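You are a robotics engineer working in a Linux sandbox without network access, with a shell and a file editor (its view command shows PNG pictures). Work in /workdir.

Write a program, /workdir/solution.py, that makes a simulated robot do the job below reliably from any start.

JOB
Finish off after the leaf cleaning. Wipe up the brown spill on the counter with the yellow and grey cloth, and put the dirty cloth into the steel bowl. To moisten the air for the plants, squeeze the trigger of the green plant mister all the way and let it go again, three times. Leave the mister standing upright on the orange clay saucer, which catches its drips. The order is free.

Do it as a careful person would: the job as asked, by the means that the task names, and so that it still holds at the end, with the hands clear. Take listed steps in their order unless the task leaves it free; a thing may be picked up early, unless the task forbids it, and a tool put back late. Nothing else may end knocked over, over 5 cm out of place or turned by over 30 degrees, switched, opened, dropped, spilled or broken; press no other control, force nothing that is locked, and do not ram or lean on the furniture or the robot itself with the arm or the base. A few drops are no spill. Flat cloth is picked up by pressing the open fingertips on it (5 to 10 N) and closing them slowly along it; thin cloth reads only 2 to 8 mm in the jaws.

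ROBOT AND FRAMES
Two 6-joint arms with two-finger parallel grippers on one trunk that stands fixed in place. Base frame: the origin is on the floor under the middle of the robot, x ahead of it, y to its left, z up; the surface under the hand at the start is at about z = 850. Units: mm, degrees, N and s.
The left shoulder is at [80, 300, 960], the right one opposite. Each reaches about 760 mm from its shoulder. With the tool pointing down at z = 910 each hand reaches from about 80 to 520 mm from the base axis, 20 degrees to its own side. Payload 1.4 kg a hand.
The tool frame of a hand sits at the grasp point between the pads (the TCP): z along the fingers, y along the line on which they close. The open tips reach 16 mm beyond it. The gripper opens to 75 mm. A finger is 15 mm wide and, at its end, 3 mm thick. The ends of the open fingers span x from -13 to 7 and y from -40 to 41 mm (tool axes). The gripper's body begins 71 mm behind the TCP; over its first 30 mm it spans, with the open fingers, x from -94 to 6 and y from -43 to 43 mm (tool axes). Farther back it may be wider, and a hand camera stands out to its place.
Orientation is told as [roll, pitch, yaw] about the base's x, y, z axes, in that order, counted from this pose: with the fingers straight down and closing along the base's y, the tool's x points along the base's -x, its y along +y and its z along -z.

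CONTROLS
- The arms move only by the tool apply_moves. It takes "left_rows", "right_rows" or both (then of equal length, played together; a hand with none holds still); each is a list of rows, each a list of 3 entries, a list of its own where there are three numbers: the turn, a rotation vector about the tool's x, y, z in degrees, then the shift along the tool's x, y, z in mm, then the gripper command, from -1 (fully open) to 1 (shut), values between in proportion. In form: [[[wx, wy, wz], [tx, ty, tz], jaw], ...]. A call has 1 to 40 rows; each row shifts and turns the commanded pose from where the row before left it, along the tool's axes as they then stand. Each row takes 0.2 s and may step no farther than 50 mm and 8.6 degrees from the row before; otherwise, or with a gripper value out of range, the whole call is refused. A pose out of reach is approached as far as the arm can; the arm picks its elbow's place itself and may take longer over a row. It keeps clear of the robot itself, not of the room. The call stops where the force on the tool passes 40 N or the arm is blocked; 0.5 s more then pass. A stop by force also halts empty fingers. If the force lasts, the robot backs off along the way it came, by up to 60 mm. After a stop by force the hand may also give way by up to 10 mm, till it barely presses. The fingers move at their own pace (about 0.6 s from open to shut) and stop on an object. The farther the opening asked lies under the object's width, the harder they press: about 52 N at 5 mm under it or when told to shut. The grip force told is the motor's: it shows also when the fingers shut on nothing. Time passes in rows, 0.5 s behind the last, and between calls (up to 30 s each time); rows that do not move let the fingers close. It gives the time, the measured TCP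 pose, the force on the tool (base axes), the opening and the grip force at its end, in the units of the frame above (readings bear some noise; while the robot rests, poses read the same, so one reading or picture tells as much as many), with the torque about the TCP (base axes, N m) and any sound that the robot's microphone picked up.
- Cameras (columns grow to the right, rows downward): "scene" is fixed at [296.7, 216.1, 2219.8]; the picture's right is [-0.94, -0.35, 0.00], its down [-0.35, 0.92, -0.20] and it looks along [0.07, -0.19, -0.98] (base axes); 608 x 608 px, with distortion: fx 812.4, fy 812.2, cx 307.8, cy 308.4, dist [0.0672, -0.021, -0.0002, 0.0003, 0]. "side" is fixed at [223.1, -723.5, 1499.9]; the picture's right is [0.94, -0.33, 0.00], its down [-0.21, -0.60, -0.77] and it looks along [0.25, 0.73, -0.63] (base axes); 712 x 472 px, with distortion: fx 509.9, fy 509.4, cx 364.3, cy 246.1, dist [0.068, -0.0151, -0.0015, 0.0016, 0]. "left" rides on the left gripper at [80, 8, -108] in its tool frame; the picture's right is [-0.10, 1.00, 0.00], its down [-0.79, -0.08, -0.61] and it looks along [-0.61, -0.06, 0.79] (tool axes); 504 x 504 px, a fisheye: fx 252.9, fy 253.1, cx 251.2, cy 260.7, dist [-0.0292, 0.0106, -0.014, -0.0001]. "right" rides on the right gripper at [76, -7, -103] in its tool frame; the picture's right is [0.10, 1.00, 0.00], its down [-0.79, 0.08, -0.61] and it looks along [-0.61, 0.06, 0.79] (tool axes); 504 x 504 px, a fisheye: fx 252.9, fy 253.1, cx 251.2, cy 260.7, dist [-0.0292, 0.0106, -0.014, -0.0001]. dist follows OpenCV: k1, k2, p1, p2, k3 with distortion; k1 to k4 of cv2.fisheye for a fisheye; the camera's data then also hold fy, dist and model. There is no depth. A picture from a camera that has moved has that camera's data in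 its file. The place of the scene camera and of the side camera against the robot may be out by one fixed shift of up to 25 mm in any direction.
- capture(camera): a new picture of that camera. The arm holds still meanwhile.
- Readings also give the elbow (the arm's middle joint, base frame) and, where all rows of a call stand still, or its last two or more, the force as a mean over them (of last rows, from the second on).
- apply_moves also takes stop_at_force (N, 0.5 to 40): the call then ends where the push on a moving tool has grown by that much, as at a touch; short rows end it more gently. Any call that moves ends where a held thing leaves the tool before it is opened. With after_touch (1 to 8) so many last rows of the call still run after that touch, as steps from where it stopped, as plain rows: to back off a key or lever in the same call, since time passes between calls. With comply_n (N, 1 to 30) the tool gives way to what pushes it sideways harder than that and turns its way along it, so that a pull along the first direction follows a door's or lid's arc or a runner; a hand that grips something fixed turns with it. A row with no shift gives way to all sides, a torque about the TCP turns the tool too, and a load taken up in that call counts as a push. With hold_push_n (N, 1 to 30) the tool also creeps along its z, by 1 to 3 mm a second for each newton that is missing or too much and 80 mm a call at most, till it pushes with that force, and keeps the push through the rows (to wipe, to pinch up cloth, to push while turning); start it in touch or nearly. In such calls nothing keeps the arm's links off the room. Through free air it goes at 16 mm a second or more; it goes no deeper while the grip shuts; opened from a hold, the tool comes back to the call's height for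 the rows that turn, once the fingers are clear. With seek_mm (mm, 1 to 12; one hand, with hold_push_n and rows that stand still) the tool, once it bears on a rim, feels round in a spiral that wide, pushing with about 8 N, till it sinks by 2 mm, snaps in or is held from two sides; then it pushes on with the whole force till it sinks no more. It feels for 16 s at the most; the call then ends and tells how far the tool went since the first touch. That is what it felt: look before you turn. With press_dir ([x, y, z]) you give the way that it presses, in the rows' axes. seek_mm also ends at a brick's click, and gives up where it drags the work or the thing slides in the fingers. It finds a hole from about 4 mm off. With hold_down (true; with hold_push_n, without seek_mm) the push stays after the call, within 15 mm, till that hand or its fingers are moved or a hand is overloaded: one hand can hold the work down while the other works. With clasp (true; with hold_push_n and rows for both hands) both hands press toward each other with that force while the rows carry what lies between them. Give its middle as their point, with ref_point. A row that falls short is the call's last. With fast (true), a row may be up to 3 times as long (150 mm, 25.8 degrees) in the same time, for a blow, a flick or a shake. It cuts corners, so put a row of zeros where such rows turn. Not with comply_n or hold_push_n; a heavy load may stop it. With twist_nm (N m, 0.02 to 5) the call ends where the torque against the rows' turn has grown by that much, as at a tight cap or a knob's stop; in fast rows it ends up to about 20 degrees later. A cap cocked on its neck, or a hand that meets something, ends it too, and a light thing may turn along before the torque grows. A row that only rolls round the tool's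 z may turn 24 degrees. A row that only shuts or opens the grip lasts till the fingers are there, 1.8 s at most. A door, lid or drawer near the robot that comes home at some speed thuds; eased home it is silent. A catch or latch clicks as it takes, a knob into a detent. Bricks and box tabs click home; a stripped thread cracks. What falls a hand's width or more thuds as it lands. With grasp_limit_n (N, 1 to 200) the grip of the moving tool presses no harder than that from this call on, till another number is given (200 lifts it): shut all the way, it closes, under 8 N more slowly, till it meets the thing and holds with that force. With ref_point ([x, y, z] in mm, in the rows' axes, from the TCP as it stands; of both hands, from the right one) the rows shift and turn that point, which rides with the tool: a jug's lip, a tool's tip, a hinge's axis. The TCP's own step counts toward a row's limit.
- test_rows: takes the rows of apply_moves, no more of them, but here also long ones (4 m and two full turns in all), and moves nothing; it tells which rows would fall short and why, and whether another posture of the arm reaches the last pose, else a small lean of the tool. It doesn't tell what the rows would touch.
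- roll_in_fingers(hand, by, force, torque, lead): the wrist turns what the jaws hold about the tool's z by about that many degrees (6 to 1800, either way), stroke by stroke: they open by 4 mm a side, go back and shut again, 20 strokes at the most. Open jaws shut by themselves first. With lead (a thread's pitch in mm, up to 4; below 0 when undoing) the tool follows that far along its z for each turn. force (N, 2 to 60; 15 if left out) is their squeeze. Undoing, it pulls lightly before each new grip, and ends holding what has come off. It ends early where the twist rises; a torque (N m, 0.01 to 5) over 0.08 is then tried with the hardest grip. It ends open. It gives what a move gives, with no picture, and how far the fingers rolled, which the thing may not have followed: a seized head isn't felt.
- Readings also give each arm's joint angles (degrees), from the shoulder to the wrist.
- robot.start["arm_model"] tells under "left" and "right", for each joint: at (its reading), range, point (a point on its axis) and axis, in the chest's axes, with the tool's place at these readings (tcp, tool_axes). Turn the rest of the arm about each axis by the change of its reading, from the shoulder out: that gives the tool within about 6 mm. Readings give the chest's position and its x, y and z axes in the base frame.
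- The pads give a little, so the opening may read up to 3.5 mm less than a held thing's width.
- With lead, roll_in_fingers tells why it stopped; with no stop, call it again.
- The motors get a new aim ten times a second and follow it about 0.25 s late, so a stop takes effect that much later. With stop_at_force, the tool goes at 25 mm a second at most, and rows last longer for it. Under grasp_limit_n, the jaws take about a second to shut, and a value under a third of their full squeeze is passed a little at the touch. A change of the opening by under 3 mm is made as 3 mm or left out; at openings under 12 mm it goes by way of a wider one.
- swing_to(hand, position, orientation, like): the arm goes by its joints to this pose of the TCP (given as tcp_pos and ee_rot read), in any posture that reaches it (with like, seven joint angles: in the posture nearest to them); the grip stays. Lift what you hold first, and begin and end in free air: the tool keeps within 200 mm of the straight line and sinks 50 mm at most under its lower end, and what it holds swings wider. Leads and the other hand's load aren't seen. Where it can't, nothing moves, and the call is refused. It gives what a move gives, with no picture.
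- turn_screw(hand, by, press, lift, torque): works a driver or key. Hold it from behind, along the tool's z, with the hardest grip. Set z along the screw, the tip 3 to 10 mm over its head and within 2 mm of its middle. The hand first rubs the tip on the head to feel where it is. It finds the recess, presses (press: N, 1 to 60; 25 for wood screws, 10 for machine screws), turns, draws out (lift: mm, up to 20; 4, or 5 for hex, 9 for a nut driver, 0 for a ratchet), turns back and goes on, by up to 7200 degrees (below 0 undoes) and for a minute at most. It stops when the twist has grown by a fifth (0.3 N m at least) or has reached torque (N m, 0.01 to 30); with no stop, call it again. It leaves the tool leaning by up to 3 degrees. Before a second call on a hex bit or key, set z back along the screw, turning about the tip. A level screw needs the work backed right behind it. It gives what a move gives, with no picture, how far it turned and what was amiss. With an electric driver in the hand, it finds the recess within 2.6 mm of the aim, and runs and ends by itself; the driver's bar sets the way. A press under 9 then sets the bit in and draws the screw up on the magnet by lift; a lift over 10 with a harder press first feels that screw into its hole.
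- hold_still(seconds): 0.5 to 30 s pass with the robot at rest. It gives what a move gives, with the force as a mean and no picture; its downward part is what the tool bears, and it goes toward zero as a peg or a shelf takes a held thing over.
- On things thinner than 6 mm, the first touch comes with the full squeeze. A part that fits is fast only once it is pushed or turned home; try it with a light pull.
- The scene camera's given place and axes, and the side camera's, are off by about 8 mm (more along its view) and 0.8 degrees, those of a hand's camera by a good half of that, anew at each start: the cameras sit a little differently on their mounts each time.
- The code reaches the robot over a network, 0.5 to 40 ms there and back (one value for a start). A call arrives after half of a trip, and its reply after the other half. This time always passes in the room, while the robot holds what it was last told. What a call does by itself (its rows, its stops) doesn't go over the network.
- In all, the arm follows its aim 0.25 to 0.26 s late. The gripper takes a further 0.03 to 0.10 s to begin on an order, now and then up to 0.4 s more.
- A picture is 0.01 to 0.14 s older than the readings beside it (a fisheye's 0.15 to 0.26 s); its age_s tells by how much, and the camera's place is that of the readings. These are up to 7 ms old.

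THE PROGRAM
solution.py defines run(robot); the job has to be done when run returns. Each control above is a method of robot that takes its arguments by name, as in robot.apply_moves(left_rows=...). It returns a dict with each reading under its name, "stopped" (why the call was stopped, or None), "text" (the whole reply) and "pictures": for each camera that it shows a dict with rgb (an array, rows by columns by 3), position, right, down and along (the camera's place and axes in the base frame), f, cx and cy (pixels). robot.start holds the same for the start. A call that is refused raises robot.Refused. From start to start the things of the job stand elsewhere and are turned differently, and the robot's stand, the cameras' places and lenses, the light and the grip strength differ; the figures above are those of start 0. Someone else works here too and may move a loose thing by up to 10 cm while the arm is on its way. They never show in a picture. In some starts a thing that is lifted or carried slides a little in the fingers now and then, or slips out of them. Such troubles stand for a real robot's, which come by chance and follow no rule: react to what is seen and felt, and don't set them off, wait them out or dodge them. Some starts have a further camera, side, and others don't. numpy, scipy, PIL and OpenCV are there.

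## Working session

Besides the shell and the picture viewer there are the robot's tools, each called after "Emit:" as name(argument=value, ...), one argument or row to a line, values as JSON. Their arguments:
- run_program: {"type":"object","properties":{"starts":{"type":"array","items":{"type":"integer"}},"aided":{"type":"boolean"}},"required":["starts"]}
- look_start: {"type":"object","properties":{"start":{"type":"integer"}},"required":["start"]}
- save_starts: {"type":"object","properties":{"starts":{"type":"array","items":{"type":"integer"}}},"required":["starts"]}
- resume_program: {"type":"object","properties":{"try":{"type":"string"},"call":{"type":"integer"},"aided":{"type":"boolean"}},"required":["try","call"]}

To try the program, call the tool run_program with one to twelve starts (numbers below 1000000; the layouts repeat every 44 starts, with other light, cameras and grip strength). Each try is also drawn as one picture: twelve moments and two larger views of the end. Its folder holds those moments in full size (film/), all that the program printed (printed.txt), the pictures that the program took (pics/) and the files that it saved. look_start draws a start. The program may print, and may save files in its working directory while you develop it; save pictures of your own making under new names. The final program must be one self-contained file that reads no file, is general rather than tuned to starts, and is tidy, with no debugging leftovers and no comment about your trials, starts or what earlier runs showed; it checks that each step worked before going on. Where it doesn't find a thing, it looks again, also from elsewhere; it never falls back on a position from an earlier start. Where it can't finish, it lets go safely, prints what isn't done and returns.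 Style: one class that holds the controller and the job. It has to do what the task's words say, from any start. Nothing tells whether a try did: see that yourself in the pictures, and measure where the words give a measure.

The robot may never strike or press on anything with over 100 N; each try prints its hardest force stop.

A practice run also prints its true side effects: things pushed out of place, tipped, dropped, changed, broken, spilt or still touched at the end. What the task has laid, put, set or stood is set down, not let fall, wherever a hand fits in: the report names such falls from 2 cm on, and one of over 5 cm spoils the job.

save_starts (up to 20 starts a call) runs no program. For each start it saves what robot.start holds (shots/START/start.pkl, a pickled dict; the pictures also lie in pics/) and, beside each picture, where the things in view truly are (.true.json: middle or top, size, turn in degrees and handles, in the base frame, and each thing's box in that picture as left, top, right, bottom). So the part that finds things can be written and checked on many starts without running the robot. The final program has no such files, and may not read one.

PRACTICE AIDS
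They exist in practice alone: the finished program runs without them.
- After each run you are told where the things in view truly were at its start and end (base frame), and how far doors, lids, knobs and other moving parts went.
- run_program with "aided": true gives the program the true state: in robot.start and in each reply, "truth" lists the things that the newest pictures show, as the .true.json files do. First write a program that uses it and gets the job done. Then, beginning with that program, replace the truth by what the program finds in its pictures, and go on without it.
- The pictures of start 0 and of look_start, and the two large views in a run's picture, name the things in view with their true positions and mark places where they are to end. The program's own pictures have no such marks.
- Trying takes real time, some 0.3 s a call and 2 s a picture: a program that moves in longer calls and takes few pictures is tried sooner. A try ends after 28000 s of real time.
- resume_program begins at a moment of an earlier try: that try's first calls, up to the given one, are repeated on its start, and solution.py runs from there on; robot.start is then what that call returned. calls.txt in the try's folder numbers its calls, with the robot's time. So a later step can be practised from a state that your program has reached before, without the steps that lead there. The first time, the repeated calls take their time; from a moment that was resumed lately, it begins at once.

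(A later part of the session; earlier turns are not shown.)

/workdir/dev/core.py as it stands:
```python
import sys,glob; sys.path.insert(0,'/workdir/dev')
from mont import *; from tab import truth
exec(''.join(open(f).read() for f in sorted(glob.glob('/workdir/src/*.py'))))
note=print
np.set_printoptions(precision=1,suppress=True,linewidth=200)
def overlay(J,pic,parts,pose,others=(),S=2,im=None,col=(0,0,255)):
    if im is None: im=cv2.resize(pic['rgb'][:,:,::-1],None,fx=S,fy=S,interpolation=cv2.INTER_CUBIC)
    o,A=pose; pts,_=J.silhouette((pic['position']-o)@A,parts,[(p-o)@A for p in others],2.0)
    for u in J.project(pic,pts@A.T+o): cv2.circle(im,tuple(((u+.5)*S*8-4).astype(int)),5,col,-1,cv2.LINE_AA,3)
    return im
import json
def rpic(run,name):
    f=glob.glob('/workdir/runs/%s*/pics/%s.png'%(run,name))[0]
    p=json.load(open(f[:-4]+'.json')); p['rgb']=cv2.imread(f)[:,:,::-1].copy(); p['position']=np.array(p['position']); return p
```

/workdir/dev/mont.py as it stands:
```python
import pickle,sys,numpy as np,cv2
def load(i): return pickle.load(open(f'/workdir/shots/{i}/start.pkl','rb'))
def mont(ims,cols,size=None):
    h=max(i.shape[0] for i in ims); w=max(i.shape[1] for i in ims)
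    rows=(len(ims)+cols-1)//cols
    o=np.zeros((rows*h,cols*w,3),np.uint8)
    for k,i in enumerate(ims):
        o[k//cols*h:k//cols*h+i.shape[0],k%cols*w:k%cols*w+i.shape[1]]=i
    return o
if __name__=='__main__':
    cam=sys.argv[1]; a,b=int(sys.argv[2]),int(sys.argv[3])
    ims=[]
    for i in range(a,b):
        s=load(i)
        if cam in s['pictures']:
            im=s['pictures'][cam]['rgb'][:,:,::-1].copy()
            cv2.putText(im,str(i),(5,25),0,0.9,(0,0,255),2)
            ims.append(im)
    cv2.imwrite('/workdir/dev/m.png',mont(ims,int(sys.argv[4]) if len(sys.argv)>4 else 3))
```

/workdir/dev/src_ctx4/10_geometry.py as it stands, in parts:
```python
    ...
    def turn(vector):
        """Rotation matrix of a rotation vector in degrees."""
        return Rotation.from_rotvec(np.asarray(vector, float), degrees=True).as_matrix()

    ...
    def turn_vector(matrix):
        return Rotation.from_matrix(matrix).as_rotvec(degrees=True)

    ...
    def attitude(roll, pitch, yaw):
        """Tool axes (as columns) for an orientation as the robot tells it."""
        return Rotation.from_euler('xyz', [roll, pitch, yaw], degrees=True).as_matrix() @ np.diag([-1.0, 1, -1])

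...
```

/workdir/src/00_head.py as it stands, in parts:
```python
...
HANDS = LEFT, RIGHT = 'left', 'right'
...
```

```bash
cd /workdir && cat dev/jt.py; python dev/jt.py 019_start9 right 74 97 | cut -c1-220; python - <<'E'
import pickle
L=pickle.load(open('/workdir/runs/019_start9/log.pkl','rb'))
for i in (82,84,87,88,89): print(i,L[i-1][1],'\n',L[i-1][2]['text'][:900],'\n')
E
```

```text
exec(open('/workdir/dev/core.py').read())
import pickle
run,h,a,b=sys.argv[1],sys.argv[2],int(sys.argv[3]),int(sys.argv[4])
class R: pass
r=R(); r.start=load(int(run.split('start')[1])%44); J=LeafCareFinish(r)
L=pickle.load(open('/workdir/runs/%s/log.pkl'%run,'rb'))
def ang(pose):
    p,ax,sp=J.joints(h,pose); u=J.unit(p[2]-p[1]); f=J.unit(p[3]-p[2]); l=J.unit(p[4]-p[3]); el=lambda v:np.degrees(np.arctan2(v[2],np.hypot(*v[:2])))
    return np.array([90-el(u),el(u)-el(f)+13.8,el(f)-el(l)-13.8,sp])
cmd=J.pose(h)
for i,(k,kw,rr) in enumerate(L[:b]):
    if h+'_rows' in kw:
        for w,t,_ in kw[h+'_rows']: cmd=(cmd[0]+cmd[1]@t,cmd[1]@J.turn(w))
    if h+'_tcp_pos' not in rr: continue
    me=(np.array(rr[h+'_tcp_pos']),J.attitude(*rr[h+'_ee_rot']))
    if i+1>=a: print(i+1,k[:4],'cmd',cmd[0],ang(cmd),'meas',me[0],ang(me),'read',np.array(rr[h+'_joint angles'])[[1,3,4]],'OOR' if 'out of reach' in rr['text'] else '',rr['stopped'] or '')
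    if rr['stopped']: cmd=me
74 appl cmd [ 665.5   48.8 1055.9] [ 52.1  59.8 -25.5  41. ] meas [ 663.    46.8 1014.9] [ 53.3  61.6 -22.2  44.2] read [ 53.5  61.3 -22. ]  
75 appl cmd [ 662.4   47.  1108.5] [ 50.   52.1 -16.2  28.6] meas [ 664.    46.9 1053.5] [ 52.3  54.  -12.8  31.4] read [ 52.4  53.9 -12.8]  
76 appl cmd [ 660.7   47.2 1105. ] [ 49.7  52.8 -16.   29.6] meas [ 662.7   47.9 1054. ] [ 52.1  54.2 -12.8  31.7] read [ 52.2  54.  -12.8]  
77 hold cmd [ 660.7   47.2 1105. ] [ 49.7  52.8 -16.   29.6] meas [ 662.7   47.9 1054.1] [ 52.1  54.2 -12.8  31.7] read [ 52.2  54.  -12.8]  
80 appl cmd [ 718.3  -38.8 1100.9] [ 51.9  50.  -15.2  25.5] meas [ 715.6  -38.5 1070.6] [ 52.2  51.6 -12.   27.9] read [ 52.4  51.3 -11.8]  
82 appl cmd [ 781.9 -119.  1110.4] [ 59.7  40.2 -20.5  13.7] meas [ 782.3 -120.6 1071.6] [ 60.1  42.5 -17.   16.1] read [ 60.2  42.1 -16.8]  
84 hold cmd [ 781.9 -119.  1110.4] [ 59.7  40.2 -20.5  13.7] meas [ 782.1 -119.7 1070.7] [ 60.1  42.4 -16.8  16. ] read [ 60.3  42.1 -16.6]  
87 appl cmd [ 770.1 -125.2 1119.1] [ 54.4  49.3 -25.1  24.5] meas [ 774.8 -122.1 1047.8] [ 57.7  49.7 -19.   25.1] read [ 57.8  49.5 -18.9]  
88 appl cmd [ 768.6 -126.6 1126.4] [ 53.7  49.7 -25.7  25.1] meas [ 771.6 -123.2 1031.1] [ 57.5  50.9 -16.8  26.8] read [ 57.6  50.7 -16.7]  stopped in row 1 (right hand): the arm was blocked; the commanded pose is now t
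89 hold cmd [ 771.6 -123.2 1031.1] [ 57.5  50.9 -16.8  26.8] meas [ 771.6 -123.2 1030.9] [ 57.5  50.9 -16.8  26.9] read [ 57.6  50.7 -16.7]  
92 appl cmd [ 773.4 -122.4 1021.9] [ 58.3  55.9 -27.2  34.5] meas [ 774.7 -120.9 1023.6] [ 58.7  54.6 -26.1  32.3] read [ 58.8  54.3 -26. ]  
93 appl cmd [ 774.5 -124.1 1041.7] [ 57.5  54.  -25.9  31.5] meas [ 775.  -123.5 1025.1] [ 58.5  54.7 -26.1  32.5] read [ 58.6  54.4 -25.9]  
94 appl cmd [ 765.7 -122.8  958.1] [ 60.2  59.5 -24.8  40.5] meas [ 775.3 -123.1 1020.9] [ 59.   55.9 -29.1  34.5] read [ 59.1  55.7 -28.9]  
95 appl cmd [ 766.8 -125.2  965.5] [ 59.7  59.8 -25.9  41.1] meas [ 775.3 -122.6 1021.8] [ 59.   55.8 -29.1  34.3] read [ 59.   55.8 -29.1]  
96 appl cmd [ 766.8 -125.2  965.5] [ 59.7  59.8 -25.9  41.1] meas [ 775.3 -122.6 1021.7] [ 59.   55.9 -29.3  34.5] read [ 59.1  55.8 -29.1]  
97 appl cmd [ 766.8 -125.2  965.5] [ 59.7  59.8 -25.9  41.1] meas [ 774.7 -122.9 1009.4] [ 59.4  56.7 -29.3  35.8] read [ 59.6  56.5 -29.2]  
82 {'right_rows': [[[-2.524084127754205, -1.485179514050188, -0.20340086665907792], [-4.629504720096324, -12.803654356502113, 10.357127382300812], 1.0], [[-2.5240841277542074, -1.4851795140501878, -0.20340086665907775], [-4.320633938866598, -13.265815072399198, 9.898799890824918], 1.0], [[-2.3735190730880955, -1.1647919622602032, -0.35630037273293763], [-1.442531879569161, -14.060586070519042, 9.513816247572759], 1.0], [[-2.373519073088095, -1.1647919622602059, -0.3563003727329375], [-1.1661537335781103, -14.451199486166791, 8.949670236567465], 1.0], [[-2.4124828849373494, -0.7955922642559531, -0.3721742967980428], [1.937032902573182, -15.423095601446297, 8.434297705463369], 1.0], [[-2.41248288493735, -0.7955922642559529, -0.3721742967980433], [2.1506773533969232, -15.750589969045258, 7.749506741075992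], 1.0]]} 
 time_s: 82.0
left_tcp_pos: [313.9, 368.0, 1091.0]
left_ee_rot: [0.2, -49.9, 15.0]
left_wrist_force: [-0.2, -0.1, -2.5]
left_moment: [0.05, -0.01, 0.04]
left_opening: 74.6
left_gripper_force: 0.0
left_joint angles: [-14.8, -33.3, 0.0, 114.1, 49.3, 90.4, 0.2]
left_elbow: [-61.0, 268.0, 1181.1]
right_tcp_pos: [782.3, -120.6, 1071.6]
right_ee_rot: [170.3, -85.5, -156.6]
right_wrist_force: [0.2, 1.0, -3.3]
right_moment: [-0.02, 0.07, -0.06]
right_opening: 28.5
right_gripper_force: 53.0
right_joint angles: [14.0, 60.2, 0.0, 42.1, -16.8, 90.4, 0.7]
right_elbow: [302.2, -240.1, 1090.9]
right joints allow a turn about the tool's z of: [110.0, -110.0]
chest position: [0.3, 0.1, 959.9]
chest axes: [[1.0, -0.0001, -0.0001], [0.0001, 1.0, 0.0], [0.0001, 0.0, 1.0]] 

84 {'seconds': 0.5} 
 time_s: 83.1
left_tcp_pos: [313.9, 368.1, 1091.0]
left_ee_rot: [0.2, -49.9, 15.0]
left_wrist_force: [-0.5, -1.1, -2.1]
left_mean force: [-0.02, -0.73, -1.25]
left_moment: [0.01, -0.06, 0.04]
left_opening: 74.6
left_gripper_force: 0.1
left_joint angles: [-14.8, -33.3, 0.0, 114.1, 49.3, 90.4, 0.2]
left_elbow: [-61.0, 268.0, 1181.1]
right_tcp_pos: [782.1, -119.7, 1070.7]
right_ee_rot: [170.3, -85.7, -156.4]
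right_wrist_force: [-10.4, -2.4, -4.4]
right_mean force: [-8.92, -1.95, -4.0]
right_moment: [0.01, -0.04, -0.05]
right_opening: 28.5
right_gripper_force: 52.9
right_joint angles: [14.0, 60.3, 0.0, 42.1, -16.6, 90.1, 0.7]
right_elbow: [302.2, -240.1, 1090.9]
chest position: [0.3, 0.1, 959.9]
chest axes: [[1.0, 0.0, -0.0001], [0.0, 1.0, 0.0], [0.0001, 0.0, 1.0]] 

87 {'right_rows': [[[-0.005263777650751016, -0.4567409843839067, -0.0958934467398488], [-5.431657081356848, -1.5187188880435107, -5.580437971849056], 1.0], [[-0.005263777650751134, -0.4567409843839069, -0.09589344673984908], [-5.4734208091841365, -1.5273339262029966, -5.537112008210567], 1.0]]} 
 time_s: 84.3
left_tcp_pos: [313.9, 368.1, 1091.0]
left_ee_rot: [0.2, -50.0, 15.0]
left_wrist_force: [0.6, -0.9, -1.1]
left_moment: [0.02, -0.06, 0.08]
left_opening: 74.6
left_gripper_force: 0.0
left_joint angles: [-14.8, -33.3, 0.0, 114.1, 49.3, 90.4, 0.2]
left_elbow: [-61.0, 268.0, 1181.1]
right_tcp_pos: [774.8, -122.1, 1047.8]
right_ee_rot: [158.9, -88.3, -144.5]
right_wrist_force: [14.2, 4.0, -3.2]
right_moment: [-0.01, 0.13, -0.04]
right_opening: 28.5
right_gripper_force: 52.6
right_joint angles: [13.8, 57.8, 0.0, 49.5, -18.9, 89.4, 0.6]
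right_elbow: [296.1, -242.1, 1101.3]
right joints allow a turn about the tool's z of: [110.0, -110.0]
chest position: [0.2, 0.1, 959.9]
chest axes: [[1.0, 0.0, 0.0], [0.0, 1.0, 0.0], [0.0, 0.0, 1.0]] 

88 {'right_rows': [[[0.5540212518650863, -0.9213421061390136, 0.15382851009960433], [-7.522138766511225, -0.9601438197357378, -0.34503602976195724], 1.0]]} 
 time_s: 85.6
left_tcp_pos: [313.9, 368.0, 1091.0]
left_ee_rot: [0.3, -50.0, 15.0]
left_wrist_force: [0.2, 0.5, -0.9]
left_moment: [0.0, -0.03, 0.0]
left_opening: 74.6
left_gripper_force: 0.0
left_joint angles: [-14.7, -33.3, 0.0, 114.1, 49.3, 90.5, 0.2]
left_elbow: [-61.0, 268.0, 1181.1]
right_tcp_pos: [771.6, -123.2, 1031.1]
right_ee_rot: [18.6, -88.3, -4.4]
right_wrist_force: [1.2, 0.2, -1.3]
right_moment: [0.02, -0.02, -0.01]
right_opening: 28.5
right_gripper_force: 52.6
right_joint angles: [13.8, 57.6, 0.0, 50.7, -16.7, 89.6, 0.5]
right_elbow: [296.0, -242.0, 1101.7]
right joints allow a turn about the tool's z of: [110.0, -110.0]
chest position: [0.3, 0.1, 959.9]
chest axes: [[1.0, 0.0, -0.0001], [0.0, 1.0, 0.0], [0.0001, 0.0, 1.0]]
stops so far: 1
stopped in row 1 (right hand): the arm was blocked; the commanded pose is now the measured one 

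89 {'seconds': 0.5} 
 time_s: 86.6
left_tcp_pos: [313.9, 368.0, 1091.0]
left_ee_rot: [0.3, -50.0, 15.0]
left_wrist_force: [-0.7, -1.0, 0.4]
left_mean force: [0.02, -0.06, 0.24]
left_moment: [0.0, -0.01, 0.0]
left_opening: 74.6
left_gripper_force: 0.0
left_joint angles: [-14.7, -33.3, 0.0, 114.1, 49.3, 90.5, 0.2]
left_elbow: [-61.0, 268.0, 1181.1]
right_tcp_pos: [771.6, -123.2, 1030.9]
right_ee_rot: [18.2, -88.3, -4.0]
right_wrist_force: [1.2, 1.2, -1.0]
right_mean force: [1.5, 0.81, -1.07]
right_moment: [0.0, 0.0, -0.01]
right_opening: 28.5
right_gripper_force: 53.6
right_joint angles: [13.8, 57.6, 0.0, 50.7, -16.7, 89.6, 0.5]
right_elbow: [296.0, -242.0, 1101.7]
chest position: [0.3, 0.1, 959.9]
chest axes: [[1.0, 0.0, -0.0001], [0.0, 1.0, 0.0], [0.0001, 0.0, 1.0]]
stops so far: 1 
```

```bash
cd /workdir && cat > dev/gap.py <<'E'
exec(open('/workdir/dev/core.py').read())
import pickle,os
J=LeafCareFinish; out=[]
for f in sorted(glob.glob('/workdir/runs/0*/log.pkl')):
    d=f.split('/')[-2]
    if d[:3]<sys.argv[1]: continue
    L=pickle.load(open(f,'rb')); cmd={}
    for i,(k,kw,r) in enumerate(L,1):
        for h in HANDS:
            if h+'_tcp_pos' not in r: continue
            me=(np.array(r[h+'_tcp_pos']),J.attitude(*r[h+'_ee_rot']))
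            if h not in cmd and h+'_rows' not in kw: cmd[h]=me; prev=me
            if h+'_rows' in kw and cmd.get(h) is not None:
                c=cmd[h]
                for w,t,_ in kw[h+'_rows']: c=(c[0]+c[1]@t,c[1]@J.turn(w))
                cmd[h]=c; p=cmd.get(h+'p',me)
                out.append((np.linalg.norm(c[0]-p[0]) if r['stopped'] else np.linalg.norm(c[0]-me[0]),np.linalg.norm(J.turn_vector(c[1]@me[1].T)),np.linalg.norm(me[0]-p[0]),d,i,h[0],len(kw[h+'_rows']),(c[0]-me[0]).round(),(r['stopped'] or '')[:60]))
                if r['stopped'] or 'out of reach' in r['text']: cmd[h]=None
            cmd[h+'p']=me
for o in sorted([o for o in out if not o[-1]],key=lambda o:-o[0])[:14]+[o for o in out if 'blocked' in o[-1]]: print('gap %.0f ang %.1f moved %.0f'%o[:3],*o[3:])
E
python dev/gap.py 009
```

```text
gap 140 ang 7.2 moved 151 014_start35 122 r 17 [  18. -131.   45.] 
gap 72 ang 9.5 moved 16 019_start18 92 r 2 [-7.  5. 72.] 
gap 72 ang 9.7 moved 24 019_start9 87 r 2 [-7.  3. 72.] 
gap 72 ang 9.8 moved 24 019_start18 91 r 2 [-6.  5. 72.] 
gap 70 ang 9.3 moved 11 016_start41 154 r 4 [-4.  0. 70.] 
gap 69 ang 8.0 moved 18 016_start41 257 r 4 [-4. -1. 69.] 
gap 67 ang 8.1 moved 13 016_start41 359 r 4 [-3. -1. 67.] 
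gap 64 ang 8.9 moved 13 019_start27 85 r 2 [-6.  2. 64.] 
gap 64 ang 8.8 moved 34 018_start33 82 r 1 [-11.   0.  63.] 
gap 61 ang 8.4 moved 27 016_start41 292 r 4 [-3. -1. 61.] 
gap 60 ang 8.5 moved 84 018_start41 129 r 8 [-2. -6. 60.] 
gap 60 ang 7.9 moved 20 017_start34 71 r 2 [-12.   4.  59.] 
gap 60 ang 7.5 moved 22 014_start35 117 r 4 [-1. -3. 60.] 
gap 59 ang 9.7 moved 10 019_start0 207 r 14 [-24. -26. -47.] 
gap 1 ang 0.4 moved 0 017_start41 102 l 4 [ 0. -0.  1.] stopped in row 1 (right hand): the arm was blocked (forearm 
gap 80 ang 13.8 moved 17 019_start9 88 r 1 [-5.  3. 96.] stopped in row 1 (right hand): the arm was blocked; the comm
```

```bash
cd /workdir && grep -n "" runs/019_start9/calls.txt | sed -n '84,92p' | cut -c1-150; cat > solution.py <<'E'
import numpy as np
from scipy.spatial.transform import Rotation as Ro
np.set_printoptions(precision=1,suppress=True,linewidth=200)
def att(r): return Ro.from_euler('xyz',r,degrees=True).as_matrix()@np.diag([-1.,1,-1])
def run(robot):
    c=np.array([770.1,-125.2,1119.1]); A=att(robot.start['right_ee_rot']); A=A@Ro.from_rotvec([0,-9.7,0],degrees=True).as_matrix()
    print(robot.start['right_tcp_pos'],A[:,0])
    for i in range(14):
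        d=np.array([0,0,0 if i==0 else 2.]); c=c+d
        r=robot.apply_moves(right_rows=[[[0,0,0],(A.T@d).tolist(),1.0]])
        print(i,c-r['right_tcp_pos'],r['right_tcp_pos'],np.array(r['right_joint angles'])[[1,3,4]],r['right_wrist_force'],r['stopped'])
        if r['stopped']: break
E
```

```text
84:84 83.1 s hold_still
85:85 83.1 s capture
86:86 83.2 s capture
87:87 84.3 s apply_moves
88:88 85.6 s apply_moves
89:89 86.6 s hold_still
90:90 86.6 s capture
91:91 86.7 s capture
92:92 87.8 s apply_moves
```

Emit:
resume_program(
  try="019_start9",
  call=87,
  aided=true,
)

```text
start 9: the program ran to its end; ended at 86 s after 2 calls; force stops 0; side effects: mister/cap is still touched; picture: runs/020_start9/film.png
truly, at the start (base frame, mm): microfibre cloth middle [457.0, 190.0, 856.0], its own corners [[582.0, 112.0, 853.0], [598.0, 179.0, 858.0], [346.0, 129.0, 859.0], [323.0, 117.0, 854.0]], 57% lying open; steel mixing bowl middle [452.0, -197.0, 912.0], turned 82.0 degrees; trigger of the mister middle [660.0, 79.0, 1030.0], turned to -0.0 degrees (shut 0.0, open 20.0); plant mister middle [660.0, 40.0, 931.0], turned -90.0 degrees; plant saucer middle [804.0, -106.0, 864.0], turned 9.0 degrees; mid-height leaf at the front of the middle plant middle [543.0, 451.0, 1011.0], turned to 0.0 degrees (shut 0.0, open 55.0); wilted leaf middle [608.0, 420.0, 975.0], turned -90.0 degrees; largest low leaf at the front of the middle plant middle [560.0, 486.0, 988.0], turned to 0.0 degrees (shut 0.0, open 55.0); mid-height leaf at the front right of the middle p middle [624.0, 410.0, 1004.0], turned to 0.3 degrees (shut 0.0, open 55.0); long leaf of the back plant middle [630.0, 280.0, 1054.0], turned to 0.4 degrees (shut 0.0, open 55.0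); stalk of the mid-height leaf at the front of the m middle [595.0, 479.0, 1003.0], turned to 0.1 degrees (shut 0.0, open -45.0); stalk of the largest low leaf at the front of the  middle [602.0, 488.0, 979.0], turned to 0.0 degrees (shut 0.0, open -45.0); second largest low leaf at the front of the middle middle [578.0, 513.0, 982.0], turned to -0.0 degrees (shut 0.0, open 55.0); smallest low leaf at the front of the middle plant middle [621.0, 470.0, 984.0], turned to 0.0 degrees (shut 0.0, open 55.0); stalk of the mid-height leaf at the front right of middle [635.0, 451.0, 989.0], turned to 0.0 degrees (shut 0.0, open -45.0); stalk of the smallest low leaf at the front of the middle [631.0, 478.0, 973.0], turned to -0.0 degrees (shut 0.0, open 45.0)
truly, at the end (base frame, mm): microfibre cloth middle [457.0, 190.0, 856.0], its own corners [[582.0, 112.0, 853.0], [598.0, 179.0, 858.0], [346.0, 129.0, 859.0], [323.0, 117.0, 854.0]], 57% lying open; steel mixing bowl middle [452.0, -197.0, 912.0], turned 82.0 degrees; trigger of the mister middle [768.0, -78.0, 1042.0], turned to -0.0 degrees (shut 0.0, open 20.0); plant mister middle [776.0, -115.0, 943.0], turned -77.0 degrees; plant saucer middle [804.0, -106.0, 864.0], turned 10.0 degrees; spray head of the mister middle [774.0, -106.0, 978.0], turned -77.0 degrees; mid-height leaf at the front of the middle plant middle [543.0, 451.0, 1011.0], turned to 0.0 degrees (shut 0.0, open 55.0); dark leaf of the left plant middle [501.0, 563.0, 1040.0], turned to 0.8 degrees (shut 0.0, open 55.0); low leaf at the front right of the left plant middle [380.0, 609.0, 952.0], turned to 0.5 degrees (shut 0.0, open 55.0); larger mid-height leaf at the right of the back pl middle [856.0, 164.0, 1005.0], turned to 0.5 degrees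 (shut 0.0, open 55.0); largest low leaf at the front of the middle plant middle [560.0, 486.0, 988.0], turned to 0.0 degrees (shut 0.0, open 55.0); mid-height leaf at the front right of the left pla middle [439.0, 631.0, 1027.0], turned to 0.0 degrees (shut 0.0, open 55.0); wilted leaf middle [608.0, 420.0, 975.0], turned -90.0 degrees; high leaf at the front of the middle plant middle [569.0, 521.0, 1029.0], turned to 0.1 degrees (shut 0.0, open 55.0); stalk of the mid-height leaf at the front of the m middle [595.0, 479.0, 1003.0], turned to 0.1 degrees (shut 0.0, open -45.0); second largest low leaf at the front of the middle middle [578.0, 513.0, 982.0], turned to -0.0 degrees (shut 0.0, open 55.0)
truly, parts that move: trigger of the mister turns from 0 (shut) to 20 (open) degrees: -0 at the start, -0 to 20 on the way, -0 at the end; mid-height leaf at the front of the middle plant turns from 0 (shut) to 55 (open) degrees: 0 at the start, 0 to 0 on the way, 0 at the end; largest low leaf at the front of the middle plant turns from 0 (shut) to 55 (open) degrees: 0 at the start, 0 to 0 on the way, 0 at the end; mid-height leaf at the front right of the middle p turns from 0 (shut) to 55 (open) degrees: 0.3 at the start, 0.3 to 0.3 on the way, 0.3 at the end; long leaf of the back plant turns from 0 (shut) to 55 (open) degrees: 0.4 at the start, 0.4 to 0.4 on the way, 0.4 at the end; stalk of the mid-height leaf at the front of the m turns from 0 (shut) to -45 (open) degrees: 0.1 at the start, 0.1 to 0.1 on the way, 0.1 at the end; stalk of the largest low leaf at the front of the  turns from 0 (shut) to -45 (open) degrees: 0 at the start, 0 to 0 on the way, 0 at the end; second largest low leaf at the front of the middle turns from 0 (shut) to 55 (open) degrees: -0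 at the start, -0 to -0 on the way, -0 at the end
[774.7, -122.2, 1048.2] [ 0.2  0.1 -1. ]
0 [-4.7 -2.9 71.1] [774.8, -122.3, 1048.0] [ 57.8  49.5 -18.9] [10.4, 3.1, -3.4] None
1 [-2.  -3.  95.3] [772.1, -122.2, 1025.8] [ 58.2  49.9 -15.5] [2.1, 0.7, -1.3] stopped in row 1 (right hand): the arm was blocked; the commanded pose is now the measured one
```

```bash
cd /workdir && sed -i 's/len(kw\[h+._rows.\]),(c/(len(kw[h+"_rows"]),np.sum([x[1] for x in kw[h+"_rows"]],0).round()),(c/' dev/gap.py && cat >> dev/gap.py <<'E'
print()
for o in sorted([o for o in out if not o[-1] and o[2]<5 and abs(o[6][1]).sum()>0],key=lambda o:-o[0])[:14]: print('gap %.0f ang %.1f moved %.0f'%o[:3],*o[3:])
E
python dev/gap.py 009 | tail -14; python dev/jt.py 019_start18 right 86 98 | cut -c1-180
```

```text
gap 57 ang 7.7 moved 2 018_start42 67 l (1, array([-2., -1., -1.])) [-1.  1. 57.] 
gap 57 ang 7.7 moved 2 018_start36 65 r (1, array([-4.,  1., -2.])) [-4. -3. 57.] 
gap 56 ang 8.9 moved 1 018_start41 175 r (2, array([12.,  5., -0.])) [-19. -26. -46.] 
gap 56 ang 9.1 moved 2 017_start35 158 r (3, array([14.,  6.,  2.])) [-17. -24. -47.] 
gap 56 ang 7.5 moved 2 019_start18 93 r (2, array([18.,  1., -2.])) [-4.  4. 55.] 
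gap 56 ang 8.8 moved 1 016_start35 133 r (3, array([14.,  5.,  1.])) [-20. -22. -47.] 
gap 55 ang 8.1 moved 2 016_start41 82 r (4, array([21.,  4., 12.])) [-21. -19. -47.] 
gap 54 ang 7.7 moved 3 019_start0 206 r (5, array([25.,  5., 19.])) [-17. -20. -48.] 
gap 54 ang 7.5 moved 4 019_start27 86 r (2, array([13.,  1., -2.])) [-4.  3. 54.] 
gap 53 ang 6.7 moved 2 019_start9 76 r (1, array([ 3., -0., -2.])) [-6.  4. 53.] 
gap 53 ang 7.3 moved 2 018_start42 167 r (4, array([22., -2., 12.])) [-17. -18. -47.] 
gap 53 ang 8.0 moved 1 018_start36 157 r (4, array([19., -1., 10.])) [-19. -20. -45.] 
gap 53 ang 7.3 moved 2 016_start41 220 r (4, array([-43.,   1.,   1.])) [-0.  2. 52.] 
gap 51 ang 7.5 moved 1 013_start1 109 r (2, array([13.,  4.,  4.])) [-11. -19. -46.] 
86 appl cmd [ 804.3 -212.9 1093. ] [ 63.6  36.4 -20.4  10. ] meas [ 803.6 -212.5 1051.3] [ 63.7  39.3 -16.8  12.8] read [ 63.8  39.2 -16.7]  
88 hold cmd [ 804.3 -212.9 1093. ] [ 63.6  36.4 -20.4  10. ] meas [ 803.5 -212.9 1051.7] [ 63.7  39.3 -16.7  12.7] read [ 63.7  39.3 -16.7]  
91 appl cmd [ 791.7 -206.8 1101.8] [ 58.   46.4 -25.9  20.8] meas [ 795.8 -210.1 1029.5] [ 61.1  47.6 -20.6  22.3] read [ 61.1  47.6 -20.7]  
92 appl cmd [ 790.1 -204.5 1117.3] [ 57.5  45.5 -26.4  19.6] meas [ 795.2 -207.3 1044.9] [ 60.3  47.7 -22.1  22.4] read [ 60.4  47.5 -22. ]  
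93 appl cmd [ 792.4 -203.9 1099.4] [ 58.5  45.5 -25.1  19.7] meas [ 794.7 -205.9 1043.6] [ 60.3  47.7 -21.8  22.4] read [ 60.4  47.5 -21.7]  
94 hold cmd [ 792.4 -203.9 1099.4] [ 58.5  45.5 -25.1  19.7] meas [ 794.7 -205.9 1043.7] [ 60.3  47.7 -21.7  22.4] read [ 60.4  47.5 -21.7]  
97 appl cmd [ 794.3 -201.  1066.9] [ 59.9  50.3 -31.5  26. ] meas [ 793.8 -203.6 1031. ] [ 60.5  51.3 -26.6  27.4] read [ 60.5  51.2 -26.4]  
98 appl cmd [ 795.8 -202.5 1054.2] [ 60.9  50.5 -31.6  26.2] meas [ 794.5 -203.8 1018.4] [ 61.4  51.6 -27.   27.9] read [ 61.4  51.6 -27. ]  
```

```bash
cd /workdir && sed -i 's/0 if i==0 else 2\./-20 if i==0 else 2./; s/range(14)/range(16)/' solution.py && cat solution.py | tail -7
```

```text
    c=np.array([770.1,-125.2,1119.1]); A=att(robot.start['right_ee_rot']); A=A@Ro.from_rotvec([0,-9.7,0],degrees=True).as_matrix()
    print(robot.start['right_tcp_pos'],A[:,0])
    for i in range(16):
        d=np.array([0,0,-20 if i==0 else 2.]); c=c+d
        r=robot.apply_moves(right_rows=[[[0,0,0],(A.T@d).tolist(),1.0]])
        print(i,c-r['right_tcp_pos'],r['right_tcp_pos'],np.array(r['right_joint angles'])[[1,3,4]],r['right_wrist_force'],r['stopped'])
        if r['stopped']: break
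```

Emit:
resume_program(
  try="019_start9",
  call=87,
  aided=true,
)

```text
start 9: the program ran to its end; ended at 86 s after 2 calls; force stops 0; side effects: mister/cap is still touched; picture: runs/021_start9/film.png
truly, at the start (base frame, mm): microfibre cloth middle [457.0, 190.0, 856.0], its own corners [[582.0, 112.0, 853.0], [598.0, 179.0, 858.0], [346.0, 129.0, 859.0], [323.0, 117.0, 854.0]], 57% lying open; steel mixing bowl middle [452.0, -197.0, 912.0], turned 82.0 degrees; trigger of the mister middle [660.0, 79.0, 1030.0], turned to -0.0 degrees (shut 0.0, open 20.0); plant mister middle [660.0, 40.0, 931.0], turned -90.0 degrees; plant saucer middle [804.0, -106.0, 864.0], turned 9.0 degrees; mid-height leaf at the front of the middle plant middle [543.0, 451.0, 1011.0], turned to 0.0 degrees (shut 0.0, open 55.0); wilted leaf middle [608.0, 420.0, 975.0], turned -90.0 degrees; largest low leaf at the front of the middle plant middle [560.0, 486.0, 988.0], turned to 0.0 degrees (shut 0.0, open 55.0); mid-height leaf at the front right of the middle p middle [624.0, 410.0, 1004.0], turned to 0.3 degrees (shut 0.0, open 55.0); long leaf of the back plant middle [630.0, 280.0, 1054.0], turned to 0.4 degrees (shut 0.0, open 55.0); stalk of the mid-height leaf at the front of the m middle [595.0, 479.0, 1003.0], turned to 0.1 degrees (shut 0.0, open -45.0); stalk of the largest low leaf at the front of the  middle [602.0, 488.0, 979.0], turned to 0.0 degrees (shut 0.0, open -45.0); second largest low leaf at the front of the middle middle [578.0, 513.0, 982.0], turned to -0.0 degrees (shut 0.0, open 55.0); smallest low leaf at the front of the middle plant middle [621.0, 470.0, 984.0], turned to 0.0 degrees (shut 0.0, open 55.0);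 stalk of the mid-height leaf at the front right of middle [635.0, 451.0, 989.0], turned to 0.0 degrees (shut 0.0, open -45.0); stalk of the smallest low leaf at the front of the middle [631.0, 478.0, 973.0], turned to -0.0 degrees (shut 0.0, open 45.0)
truly, at the end (base frame, mm): microfibre cloth middle [457.0, 190.0, 856.0], its own corners [[582.0, 112.0, 853.0], [598.0, 179.0, 858.0], [346.0, 129.0, 859.0], [323.0, 117.0, 854.0]], 57% lying open; steel mixing bowl middle [452.0, -197.0, 912.0], turned 82.0 degrees; trigger of the mister middle [768.0, -78.0, 1040.0], turned to -0.0 degrees (shut 0.0, open 20.0); plant mister middle [779.0, -114.0, 940.0], turned -77.0 degrees; plant saucer middle [804.0, -106.0, 864.0], turned 10.0 degrees; spray head of the mister middle [776.0, -106.0, 975.0], turned -77.0 degrees; mid-height leaf at the front of the middle plant middle [543.0, 451.0, 1011.0], turned to 0.0 degrees (shut 0.0, open 55.0); dark leaf of the left plant middle [501.0, 563.0, 1040.0], turned to 0.8 degrees (shut 0.0, open 55.0); low leaf at the front right of the left plant middle [380.0, 609.0, 952.0], turned to 0.5 degrees (shut 0.0, open 55.0); larger mid-height leaf at the right of the back pl middle [856.0, 164.0, 1005.0], turned to 0.5 degrees (shut 0.0, open 55.0); largest low leaf at the front of the middle plant middle [560.0, 486.0, 988.0], turned to 0.0 degrees (shut 0.0, open 55.0); mid-height leaf at the front right of the left pla middle [439.0, 631.0, 1027.0], turned to 0.0 degrees (shut 0.0, open 55.0); wilted leaf middle [608.0, 420.0, 975.0], turned -90.0 degrees; high leaf at the front of the middle plant middle [569.0, 521.0, 1029.0], turned to 0.1 degrees (shut 0.0, open 55.0); stalk of the mid-height leaf at the front of the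 m middle [595.0, 479.0, 1003.0], turned to 0.1 degrees (shut 0.0, open -45.0); second largest low leaf at the front of the middle middle [578.0, 513.0, 982.0], turned to -0.0 degrees (shut 0.0, open 55.0)
truly, parts that move: trigger of the mister turns from 0 (shut) to 20 (open) degrees: -0 at the start, -0 to -0 on the way, -0 at the end; mid-height leaf at the front of the middle plant turns from 0 (shut) to 55 (open) degrees: 0 at the start, 0 to 0 on the way, 0 at the end; largest low leaf at the front of the middle plant turns from 0 (shut) to 55 (open) degrees: 0 at the start, 0 to 0 on the way, 0 at the end; mid-height leaf at the front right of the middle p turns from 0 (shut) to 55 (open) degrees: 0.3 at the start, 0.3 to 0.3 on the way, 0.3 at the end; long leaf of the back plant turns from 0 (shut) to 55 (open) degrees: 0.4 at the start, 0.4 to 0.4 on the way, 0.4 at the end; stalk of the mid-height leaf at the front of the m turns from 0 (shut) to -45 (open) degrees: 0.1 at the start, 0.1 to 0.1 on the way, 0.1 at the end; stalk of the largest low leaf at the front of the  turns from 0 (shut) to -45 (open) degrees: 0 at the start, 0 to 0 on the way, 0 at the end; second largest low leaf at the front of the middle turns from 0 (shut) to 55 (open) degrees: -0 at the start, -0 to -0 on the way, -0 at the end
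[774.7, -122.2, 1048.2] [ 0.2  0.1 -1. ]
0 [-3.4 -2.5 66.8] [773.5, -122.7, 1032.3] [ 57.8  53.8 -24.1] [5.2, 2.0, -3.6] None
1 [-2.5 -3.1 78.9] [772.6, -122.1, 1022.2] [ 58.   54.  -22.8] [-0.3, 1.3, -0.8] stopped in row 1 (right hand): the arm was blocked; the commanded pose is now the measured one
```

```bash
cd /workdir && cut -c1-200 runs/019_start0/notes.txt | grep -v "shifts \[[0-2]\. [0-2]\. [0-2]\.\]"
```

```text
#12 fit 1 l 0.96 foot [662.4  91.5 844.2] rot [1.  0.7 0.7] edge [ 11.4 102.8 180.1] op 75.0 true [660.0, 90.0, 931.0] yaw -90.0 tilt 0 trig -0.0
#15 fit 2 l 0.93 foot [678.   86.3 851.2] rot [1.  0.7 0.2] edge [ 14.3  64.3 170.2] op 75.0 true [660.0, 90.0, 931.0] yaw -90.0 tilt 0 trig -0.0
#18 fit 3 l 0.94 foot [676.6  83.7 851.3] rot [ 0.9  0.7 -0.2] edge [ 16.7  32.  170.4] op 75.0 true [660.0, 90.0, 931.0] yaw -90.0 tilt 0 trig -0.0
#19 approach_mister left -> True
#25 fit 4 l 1.00 foot [675.6  80.  851.6] rot [0.8 0.9 0.6] edge [ 19.6  -0.8 167.8] op 75.0 true [660.0, 90.0, 931.0] yaw -90.0 tilt 0 trig -0.0
#29 fit 5 l 1.00 foot [676.6  84.6 850.1] rot [ 0.7  0.7 -0.2] edge [ 16.   -0.4 170.4] op 75.0 true [660.0, 90.0, 931.0] yaw -90.0 tilt 0 trig -0.0
#29 enclose_mister left -> True
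   #30 None ['heard: click']
   squeezed 50.8 51.5
#31 squeeze left -> True
#33 fit 6 l 0.98 foot [677.6  87.5 850.5] rot [0.8 0.1 2.2] edge [ 11.1  -3.7 170.7] op 75.0 true [660.0, 92.0, 931.0] yaw -87.0 tilt 0 trig -0.0
#37 fit 7 l 0.98 foot [677.1  87.2 849.6] rot [0.9 0.3 2.7] edge [ 15.1  -0.2 172.7] op 75.0 true [660.0, 92.0, 931.0] yaw -87.0 tilt 0 trig -0.0
#41 fit 8 l 0.98 foot [675.5  85.7 850. ] rot [0.8 1.  3.7] edge [ 18.5  -0.1 170. ] op 75.0 true [660.0, 92.0, 931.0] yaw -87.0 tilt 0 trig -0.0
#41 enclose_mister left -> True
   #42 None ['heard: click']
   squeezed 50.7 51.9
#43 squeeze left -> True
#45 fit 9 l 0.98 foot [675.1  98.2 851.4] rot [0.8 0.5 3.3] edge [  8.7  -1.7 168.1] op 74.8 true [659.0, 101.0, 931.0] yaw -86.0 tilt 0 trig -0.0
#49 fit 10 l 0.98 foot [675.7  98.6 851.7] rot [0.9 0.3 2.6] edge [ 15.   -0.  170.1] op 74.8 true [659.0, 101.0, 931.0] yaw -86.0 tilt 0 trig -0.0
#49 enclose_mister left -> True
   #50 None ['heard: click']
   squeezed 50.5 51.7
#51 squeeze left -> True
#53 fit 11 l 0.98 foot [674.4 105.7 851.7] rot [1.3 0.3 3.7] edge [  8.9  -0.6 170.5] op 75.0 true [658.0, 108.0, 931.0] yaw -86.0 tilt 0 trig -0.0
#54 attempt -> None
#55 on_saucer -> False
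   plan left [30. 30. 18.]
   plan left [30. 30. 17.]
   plan right [30. 30. 27.]
   plan right [30. 30. 27.]
#67 fit 12 r 0.97 foot [687.3  96.7 866.4] rot [-0.2 -0.6  3.6] edge [ -1.1 127.2 157.9] op 75.0 true [657.0, 108.0, 931.0] yaw -84.0 tilt 0 trig -0.0
#67 approach_mister right -> False
#68 on_saucer -> False
   plan left [30. 26. 18.]
   plan left [30. 26. 17.]
   plan right [26. 30. 27.]
   plan right [22. 30. 27.]
#73 fit 13 r 0.95 foot [678.7 105.2 849.9] rot [ 0.  -1.4  3. ] edge [-22.1 117.3 175.9] op 75.0 true [657.0, 108.0, 931.0] yaw -84.0 tilt 0 trig -0.0
#77 fit 14 r 0.96 foot [679.6  98.3 852.4] rot [-0.3 -0.8  2.8] edge [ -3.5  63.4 162.2] op 46.1 true [657.0, 108.0, 931.0] yaw -84.0 tilt 0 trig -0.0
#80 fit 15 r 0.95 foot [678.  101.2 850.3] rot [-0.2 -0.6  3.2] edge [ -4.4  31.2 167.1] op 46.1 true [657.0, 108.0, 931.0] yaw -84.0 tilt 0 trig -0.0
#81 approach_mister right -> True
#88 fit 16 r 0.88 foot [684.6  94.8 852.8] rot [-2.   1.1  3.5] edge [  2.   11.3 162.4] op 45.9 true [667.0, 104.0, 932.0] yaw -65.0 tilt 2 trig -0.0
#92 fit 17 r 0.95 foot [675.4  93.3 852. ] rot [-2.2  3.9  3.9] edge [  1.    8.2 160.3] op 46.1 true [672.0, 104.0, 933.0] yaw -65.0 tilt 5 trig -0.0
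#96 fit 18 r 0.84 foot [670.4  89.5 850.1] rot [-2.2  3.4  4.9] edge [ -0.4  11.3 164.6] op 46.1 true [674.0, 100.0, 933.0] yaw -61.0 tilt 5 trig -0.0
#100 fit 19 r 0.81 foot [668.7  92.4 850.5] rot [-2.   4.6  6.5] edge [ -0.9  10.6 164.7] op 45.9 true [678.0, 98.0, 934.0] yaw -59.0 tilt 6 trig -0.0
#103 fit 20 r 0.83 foot [664.5  94.7 850.8] rot [-0.6  5.3  8.4] edge [ -1.5  10.5 163.1] op 46.1 true [679.0, 95.0, 934.0] yaw -58.0 tilt 7 trig -0.0
#107 fit 21 r 0.80 foot [664.4  95.4 850.1] rot [-0.6  6.2  9.6] edge [ -1.1  13.1 166.1] op 46.1 true [683.0, 92.0, 934.0] yaw -55.0 tilt 8 trig -0.0
#107 enclose_mister right -> False
#112 fit 22 r 0.87 foot [657.7  98.5 849.6] rot [-0.7  4.8 11.5] edge [ -2.3   7.8 161.1] op 47.1 true [680.0, 93.0, 934.0] yaw -57.0 tilt 6 trig -0.0
#113 let_go_mister right -> None
#115 on_saucer -> False
   plan left [22. 18. 18.]
   plan left [21. 18. 17.]
   plan right [18. 22. 16.]
   plan right [11. 22. 17.]
#124 fit 23 l 0.97 foot [661.9  98.4 848.8] rot [ 2.  -0.1 33.3] edge [ 19.5 112.6 168.5] op 75.0 true [651.0, 97.0, 931.0] yaw -57.0 tilt 0 trig -0.0
#127 fit 24 l 0.99 foot [669.6  95.  851.3] rot [ 1.9  0.5 34.1] edge [ 14.8  63.9 166.4] op 45.9 true [651.0, 97.0, 931.0] yaw -57.0 tilt 0 trig -0.0
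#130 fit 25 l 0.99 foot [667.3  92.7 851.2] rot [ 1.8  0.7 33.3] edge [  7.3  33.  166. ] op 45.9 true [651.0, 97.0, 931.0] yaw -57.0 tilt 0 trig -0.0
#131 approach_mister left -> True
#135 fit 26 l 0.98 foot [666.6  93.  850.8] rot [ 1.8  0.6 33.7] edge [ -0.6   0.  166.8] op 45.9 true [651.0, 98.0, 931.0] yaw -58.0 tilt 0 trig -0.0
#135 enclose_mister left -> True
#138 fit 27 l 1.00 foot [666.8  92.8 850.5] rot [ 1.8  1.4 33. ] edge [ -0.    0.6 166.9] op 28.2 true [651.0, 97.0, 931.0] yaw -58.0 tilt 0 trig -0.0
#140 lift_mister left -> True
#142 fit 28 l 1.00 foot [667.1  93.6 894. ] rot [ 1.8  1.4 33.1] edge [ -0.    0.6 166.8] op 28.2 true [652.0, 97.0, 972.0] yaw -58.0 tilt 1 trig -0.0
   head 0.85 [-1.4 -0.5  0. ]
   stances [(18, array([-20.,  11.,   6.])), (14, array([-50.,  13.,   9.])), (11, array([-10.,  11.,   6.]))]
#143 carry_way left -> (43.3 (-20.4 11 6) ([ 677.5   64.7 1043.2]/[-15.2  89.9  17.8] [ 680.9   54.6 1043.2]/[-14.8  89.9  17.3] [ 686.4   35.4 1043.2]/[-14.3  90.   16.9] [ 719.8  -87.9 1045.9]/[ 15.
#149 fit 29 l 1.00 foot [732.2 -92.3 911.1] rot [-1.  -5.  -9.9] edge [ -0.1   0.2 166.9] op 28.2 true [703.0, -84.0, 987.0] yaw -100.0 tilt 5 trig -0.0
   head 0.82 [-2.8 -1.1  0. ]
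   stances [(18, array([-20.,  11.,   6.])), (14, array([-50.,  13.,   9.]))]
   too high by [-1.2 -0.5  2.3]
#158 fit 30 l 0.99 foot [724.3 -91.6 861.2] rot [ 0.9 -0.6 -9.4] edge [  2.6   8.5 169. ] op 46.2 true [706.0, -83.0, 939.0] yaw -100.0 tilt 0 trig -0.0
#159 let_go_mister left -> None
#161 on_saucer -> True
#161 attempt -> None
#162 plan_wipe left -> (25.0 35 -90 [457.5 180.  870. ])
   cloth by hand [-8.5  2.1  0. ] 4773 26.351864448466575 35 -86.16167223937923
   pressed [-2.7  0.4 -0.8] [469.5 248.7 869.1] [-2.4, 0.0, 8.1]
   pinched 8.3 [ 2.4 -2.5 -0.9]
#172 pinch_cloth left -> [469.5 248.7 869.1]/[103.2 110.4 -32.6]
#174 plan_wipe left -> (25.0 35 -90 [457.5 180.  870. ])
#176 plan_wipe left -> (25.0 35 -90 [457.5 180.  870. ])
#178 plan_wipe left -> (25.0 35 -90 [457.5 180.  870. ])
#181 spill_left -> (0.0 0.0)
#181 hand_over_place left -> [420.5 121.  850. ]
#187 attempt -> None
#188 cloth_in_bowl -> False
   cloth by hand [-47.7  32.1   0. ] 3158 17.75426350657495 35 71.5981743727717
   cloth by hand [-1.9  9.2  0. ] 3290 19.107672307934607 35 80.61869683407892
   pressed [-4.3 -5.2 -2.6] [380.3 141.3 859.1] [1.6, 1.2, 11.3]
   pinched 10.4 [ 3.2  0.8 -2.8]
#207 pinch_cloth right -> [380.3 141.3 859.1]/[-97.3 114.7  30.7]
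#210 bowl_way right -> (28.5 ([ 436.8 -167.5 1160. ]/[-15.9 109.1  11.1] [ 436.8 -167.5 1050. ]/[-19.9 136.8   7.6] [ 436.8 -167.5  980. ]/[-23.8 163.4   3.1] [ 436.8 -167.5  888. ]/[  25.9 -178.1   -
#212 bowl_way right -> (28.5 ([ 437.1 -169.6 1160. ]/[-15.6 109.2  10.9] [ 437.1 -169.6 1050. ]/[-19.6 136.8   7.5] [ 437.1 -169.6  980. ]/[-23.4 163.5   3.1] [ 437.1 -169.6  888. ]/[  25.5 -178.2   -
#219 cloth_in_bowl -> True
#219 attempt -> None
#219 attempt -> None
#220 on_saucer -> True
#220 attempt -> None
```

```bash
cd /workdir && python dev/lg.py 019_start0 74 92 | cut -c1-170; cat dev/fits.py; python dev/fits.py 019_start0 15 16 17 21
```

```text
74 r 4 sum [-0.6  6.8 60.2] pos [610.0, 95.0, 1013.3] [173.0, -88.5, -163.9] F [-8.1, -6.7, 0.1] op 46.1 elb [219.2, -148.1, 1132.0]
75 r 1 sum [ 4.2  0.1 -0.8] pos [610.1, 95.5, 1008.4] [-178.6, -88.8, -172.4] F [-3.2, -2.6, 1.4] op 46.1 elb [220.3, -147.0, 1130.9]
76 hold_still {'seconds': 0.5} ([657.0, 108.0, 931.0], 0)
77 capture {'camera': 'right'} ([657.0, 108.0, 931.0], 0)
78 r 2 sum [-4.7 -1.2 31.9] pos [642.3, 97.1, 1013.8] [-145.1, -88.8, 154.1] F [-11.3, -10.0, 0.5] op 46.1 elb [238.0, -140.9, 1108.0]
79 hold_still {'seconds': 0.5} ([657.0, 108.0, 931.0], 0)
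80 capture {'camera': 'right'} ([657.0, 108.0, 931.0], 0)
81 capture {'camera': 'scene'} ([657.0, 108.0, 931.0], 0)
82 r 3 sum [-0.4  1.1 20.1] pos [660.7, 99.4, 1009.6] [-100.7, -89.0, 109.4] F [-8.0, -7.4, -0.9] op 46.1 elb [249.9, -135.9, 1086.9]
83 r 2 sum [-11.2   2.1  -0.4] pos [660.4, 101.1, 1010.3] [-86.6, -89.0, 95.9] F [-8.9, -7.9, -1.9] op 46.1 elb [250.9, -136.3, 1087.0]
84 r 1 sum [-3.6 -0.5  1.2] pos [661.2, 101.2, 1011.2] [-79.0, -89.7, 88.2] F [-3.5, -3.3, -0.4] op 46.1 elb [250.9, -136.3, 1087.0]
85 r 2 sum [ 6.8 -0.9 12.1] pos [672.9, 103.0, 1012.3] [-174.3, -89.3, -176.1] F [-11.0, -7.9, -0.7] op 46.1 elb [259.1, -134.0, 1072.0]
86 r 1 sum [-1.5  1.6 -1.3] pos [673.2, 104.1, 1012.6] [-137.8, -89.3, 147.0] F [-7.5, -5.9, -1.3] op 45.9 elb [259.1, -132.0, 1068.9]
87 hold_still {'seconds': 0.5} ([667.0, 104.0, 932.0], 2)
88 capture {'camera': 'right'} ([667.0, 104.0, 932.0], 2)
89 r 2 sum [-3.6 -4.9 11.5] pos [683.7, 104.7, 1013.0] [-44.1, -87.1, 53.7] F [-10.4, -7.2, -1.4] op 45.9 elb [269.8, -127.1, 1037.1]
90 r 2 sum [-12.3  -2.9  -0.6] pos [685.7, 102.2, 1012.7] [-52.4, -88.0, 61.8] F [8.5, 7.9, -1.5] op 46.1 elb [269.8, -129.0, 1042.9]
91 hold_still {'seconds': 0.5} ([672.0, 104.0, 933.0], 5)
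92 capture {'camera': 'right'} ([672.0, 104.0, 933.0], 5)
import cv2,glob,sys
sys.path.insert(0,'/workdir/dev'); from mont import mont
# fits.py RUN idx,idx.. [scale] [cols]
d=glob.glob('/workdir/runs/'+sys.argv[1]+'*')[0]; sc=float(sys.argv[3]) if len(sys.argv)>3 else 0.7
ims=[]
for k in sys.argv[2].split(','):
    im=cv2.resize(cv2.imread(glob.glob(d+'/**/fit_%02d.png'%int(k),recursive=True)[0]),None,fx=sc,fy=sc,interpolation=cv2.INTER_AREA); cv2.putText(im,k,(5,25),0,0.8,(0,0,255),2); ims.append(im)
cv2.imwrite('/workdir/dev/m.png',mont(ims,int(sys.argv[4]) if len(sys.argv)>4 else len(ims)))Traceback (most recent call last):
  File "/workdir/dev/fits.py", line 8, in <module>
    cv2.imwrite('/workdir/dev/m.png',mont(ims,int(sys.argv[4]) if len(sys.argv)>4 else len(ims)))
                                     ~~~~^^^^^^^^^^^^^^^^^^^^^^^^^^^^^^^^^^^^^^^^^^^^^^^^^^^^^^^
  File "/workdir/dev/mont.py", line 6, in mont
    o=np.zeros((rows*h,cols*w,3),np.uint8)
numpy._core._exceptions._ArrayMemoryError: Unable to allocate 4.86 GiB for an array with shape (12800, 136000, 3) and data type uint8
```

```bash
cd /workdir && python dev/fits.py 019_start0 15,16,21,26 0.8
```

```text
(no output)
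```

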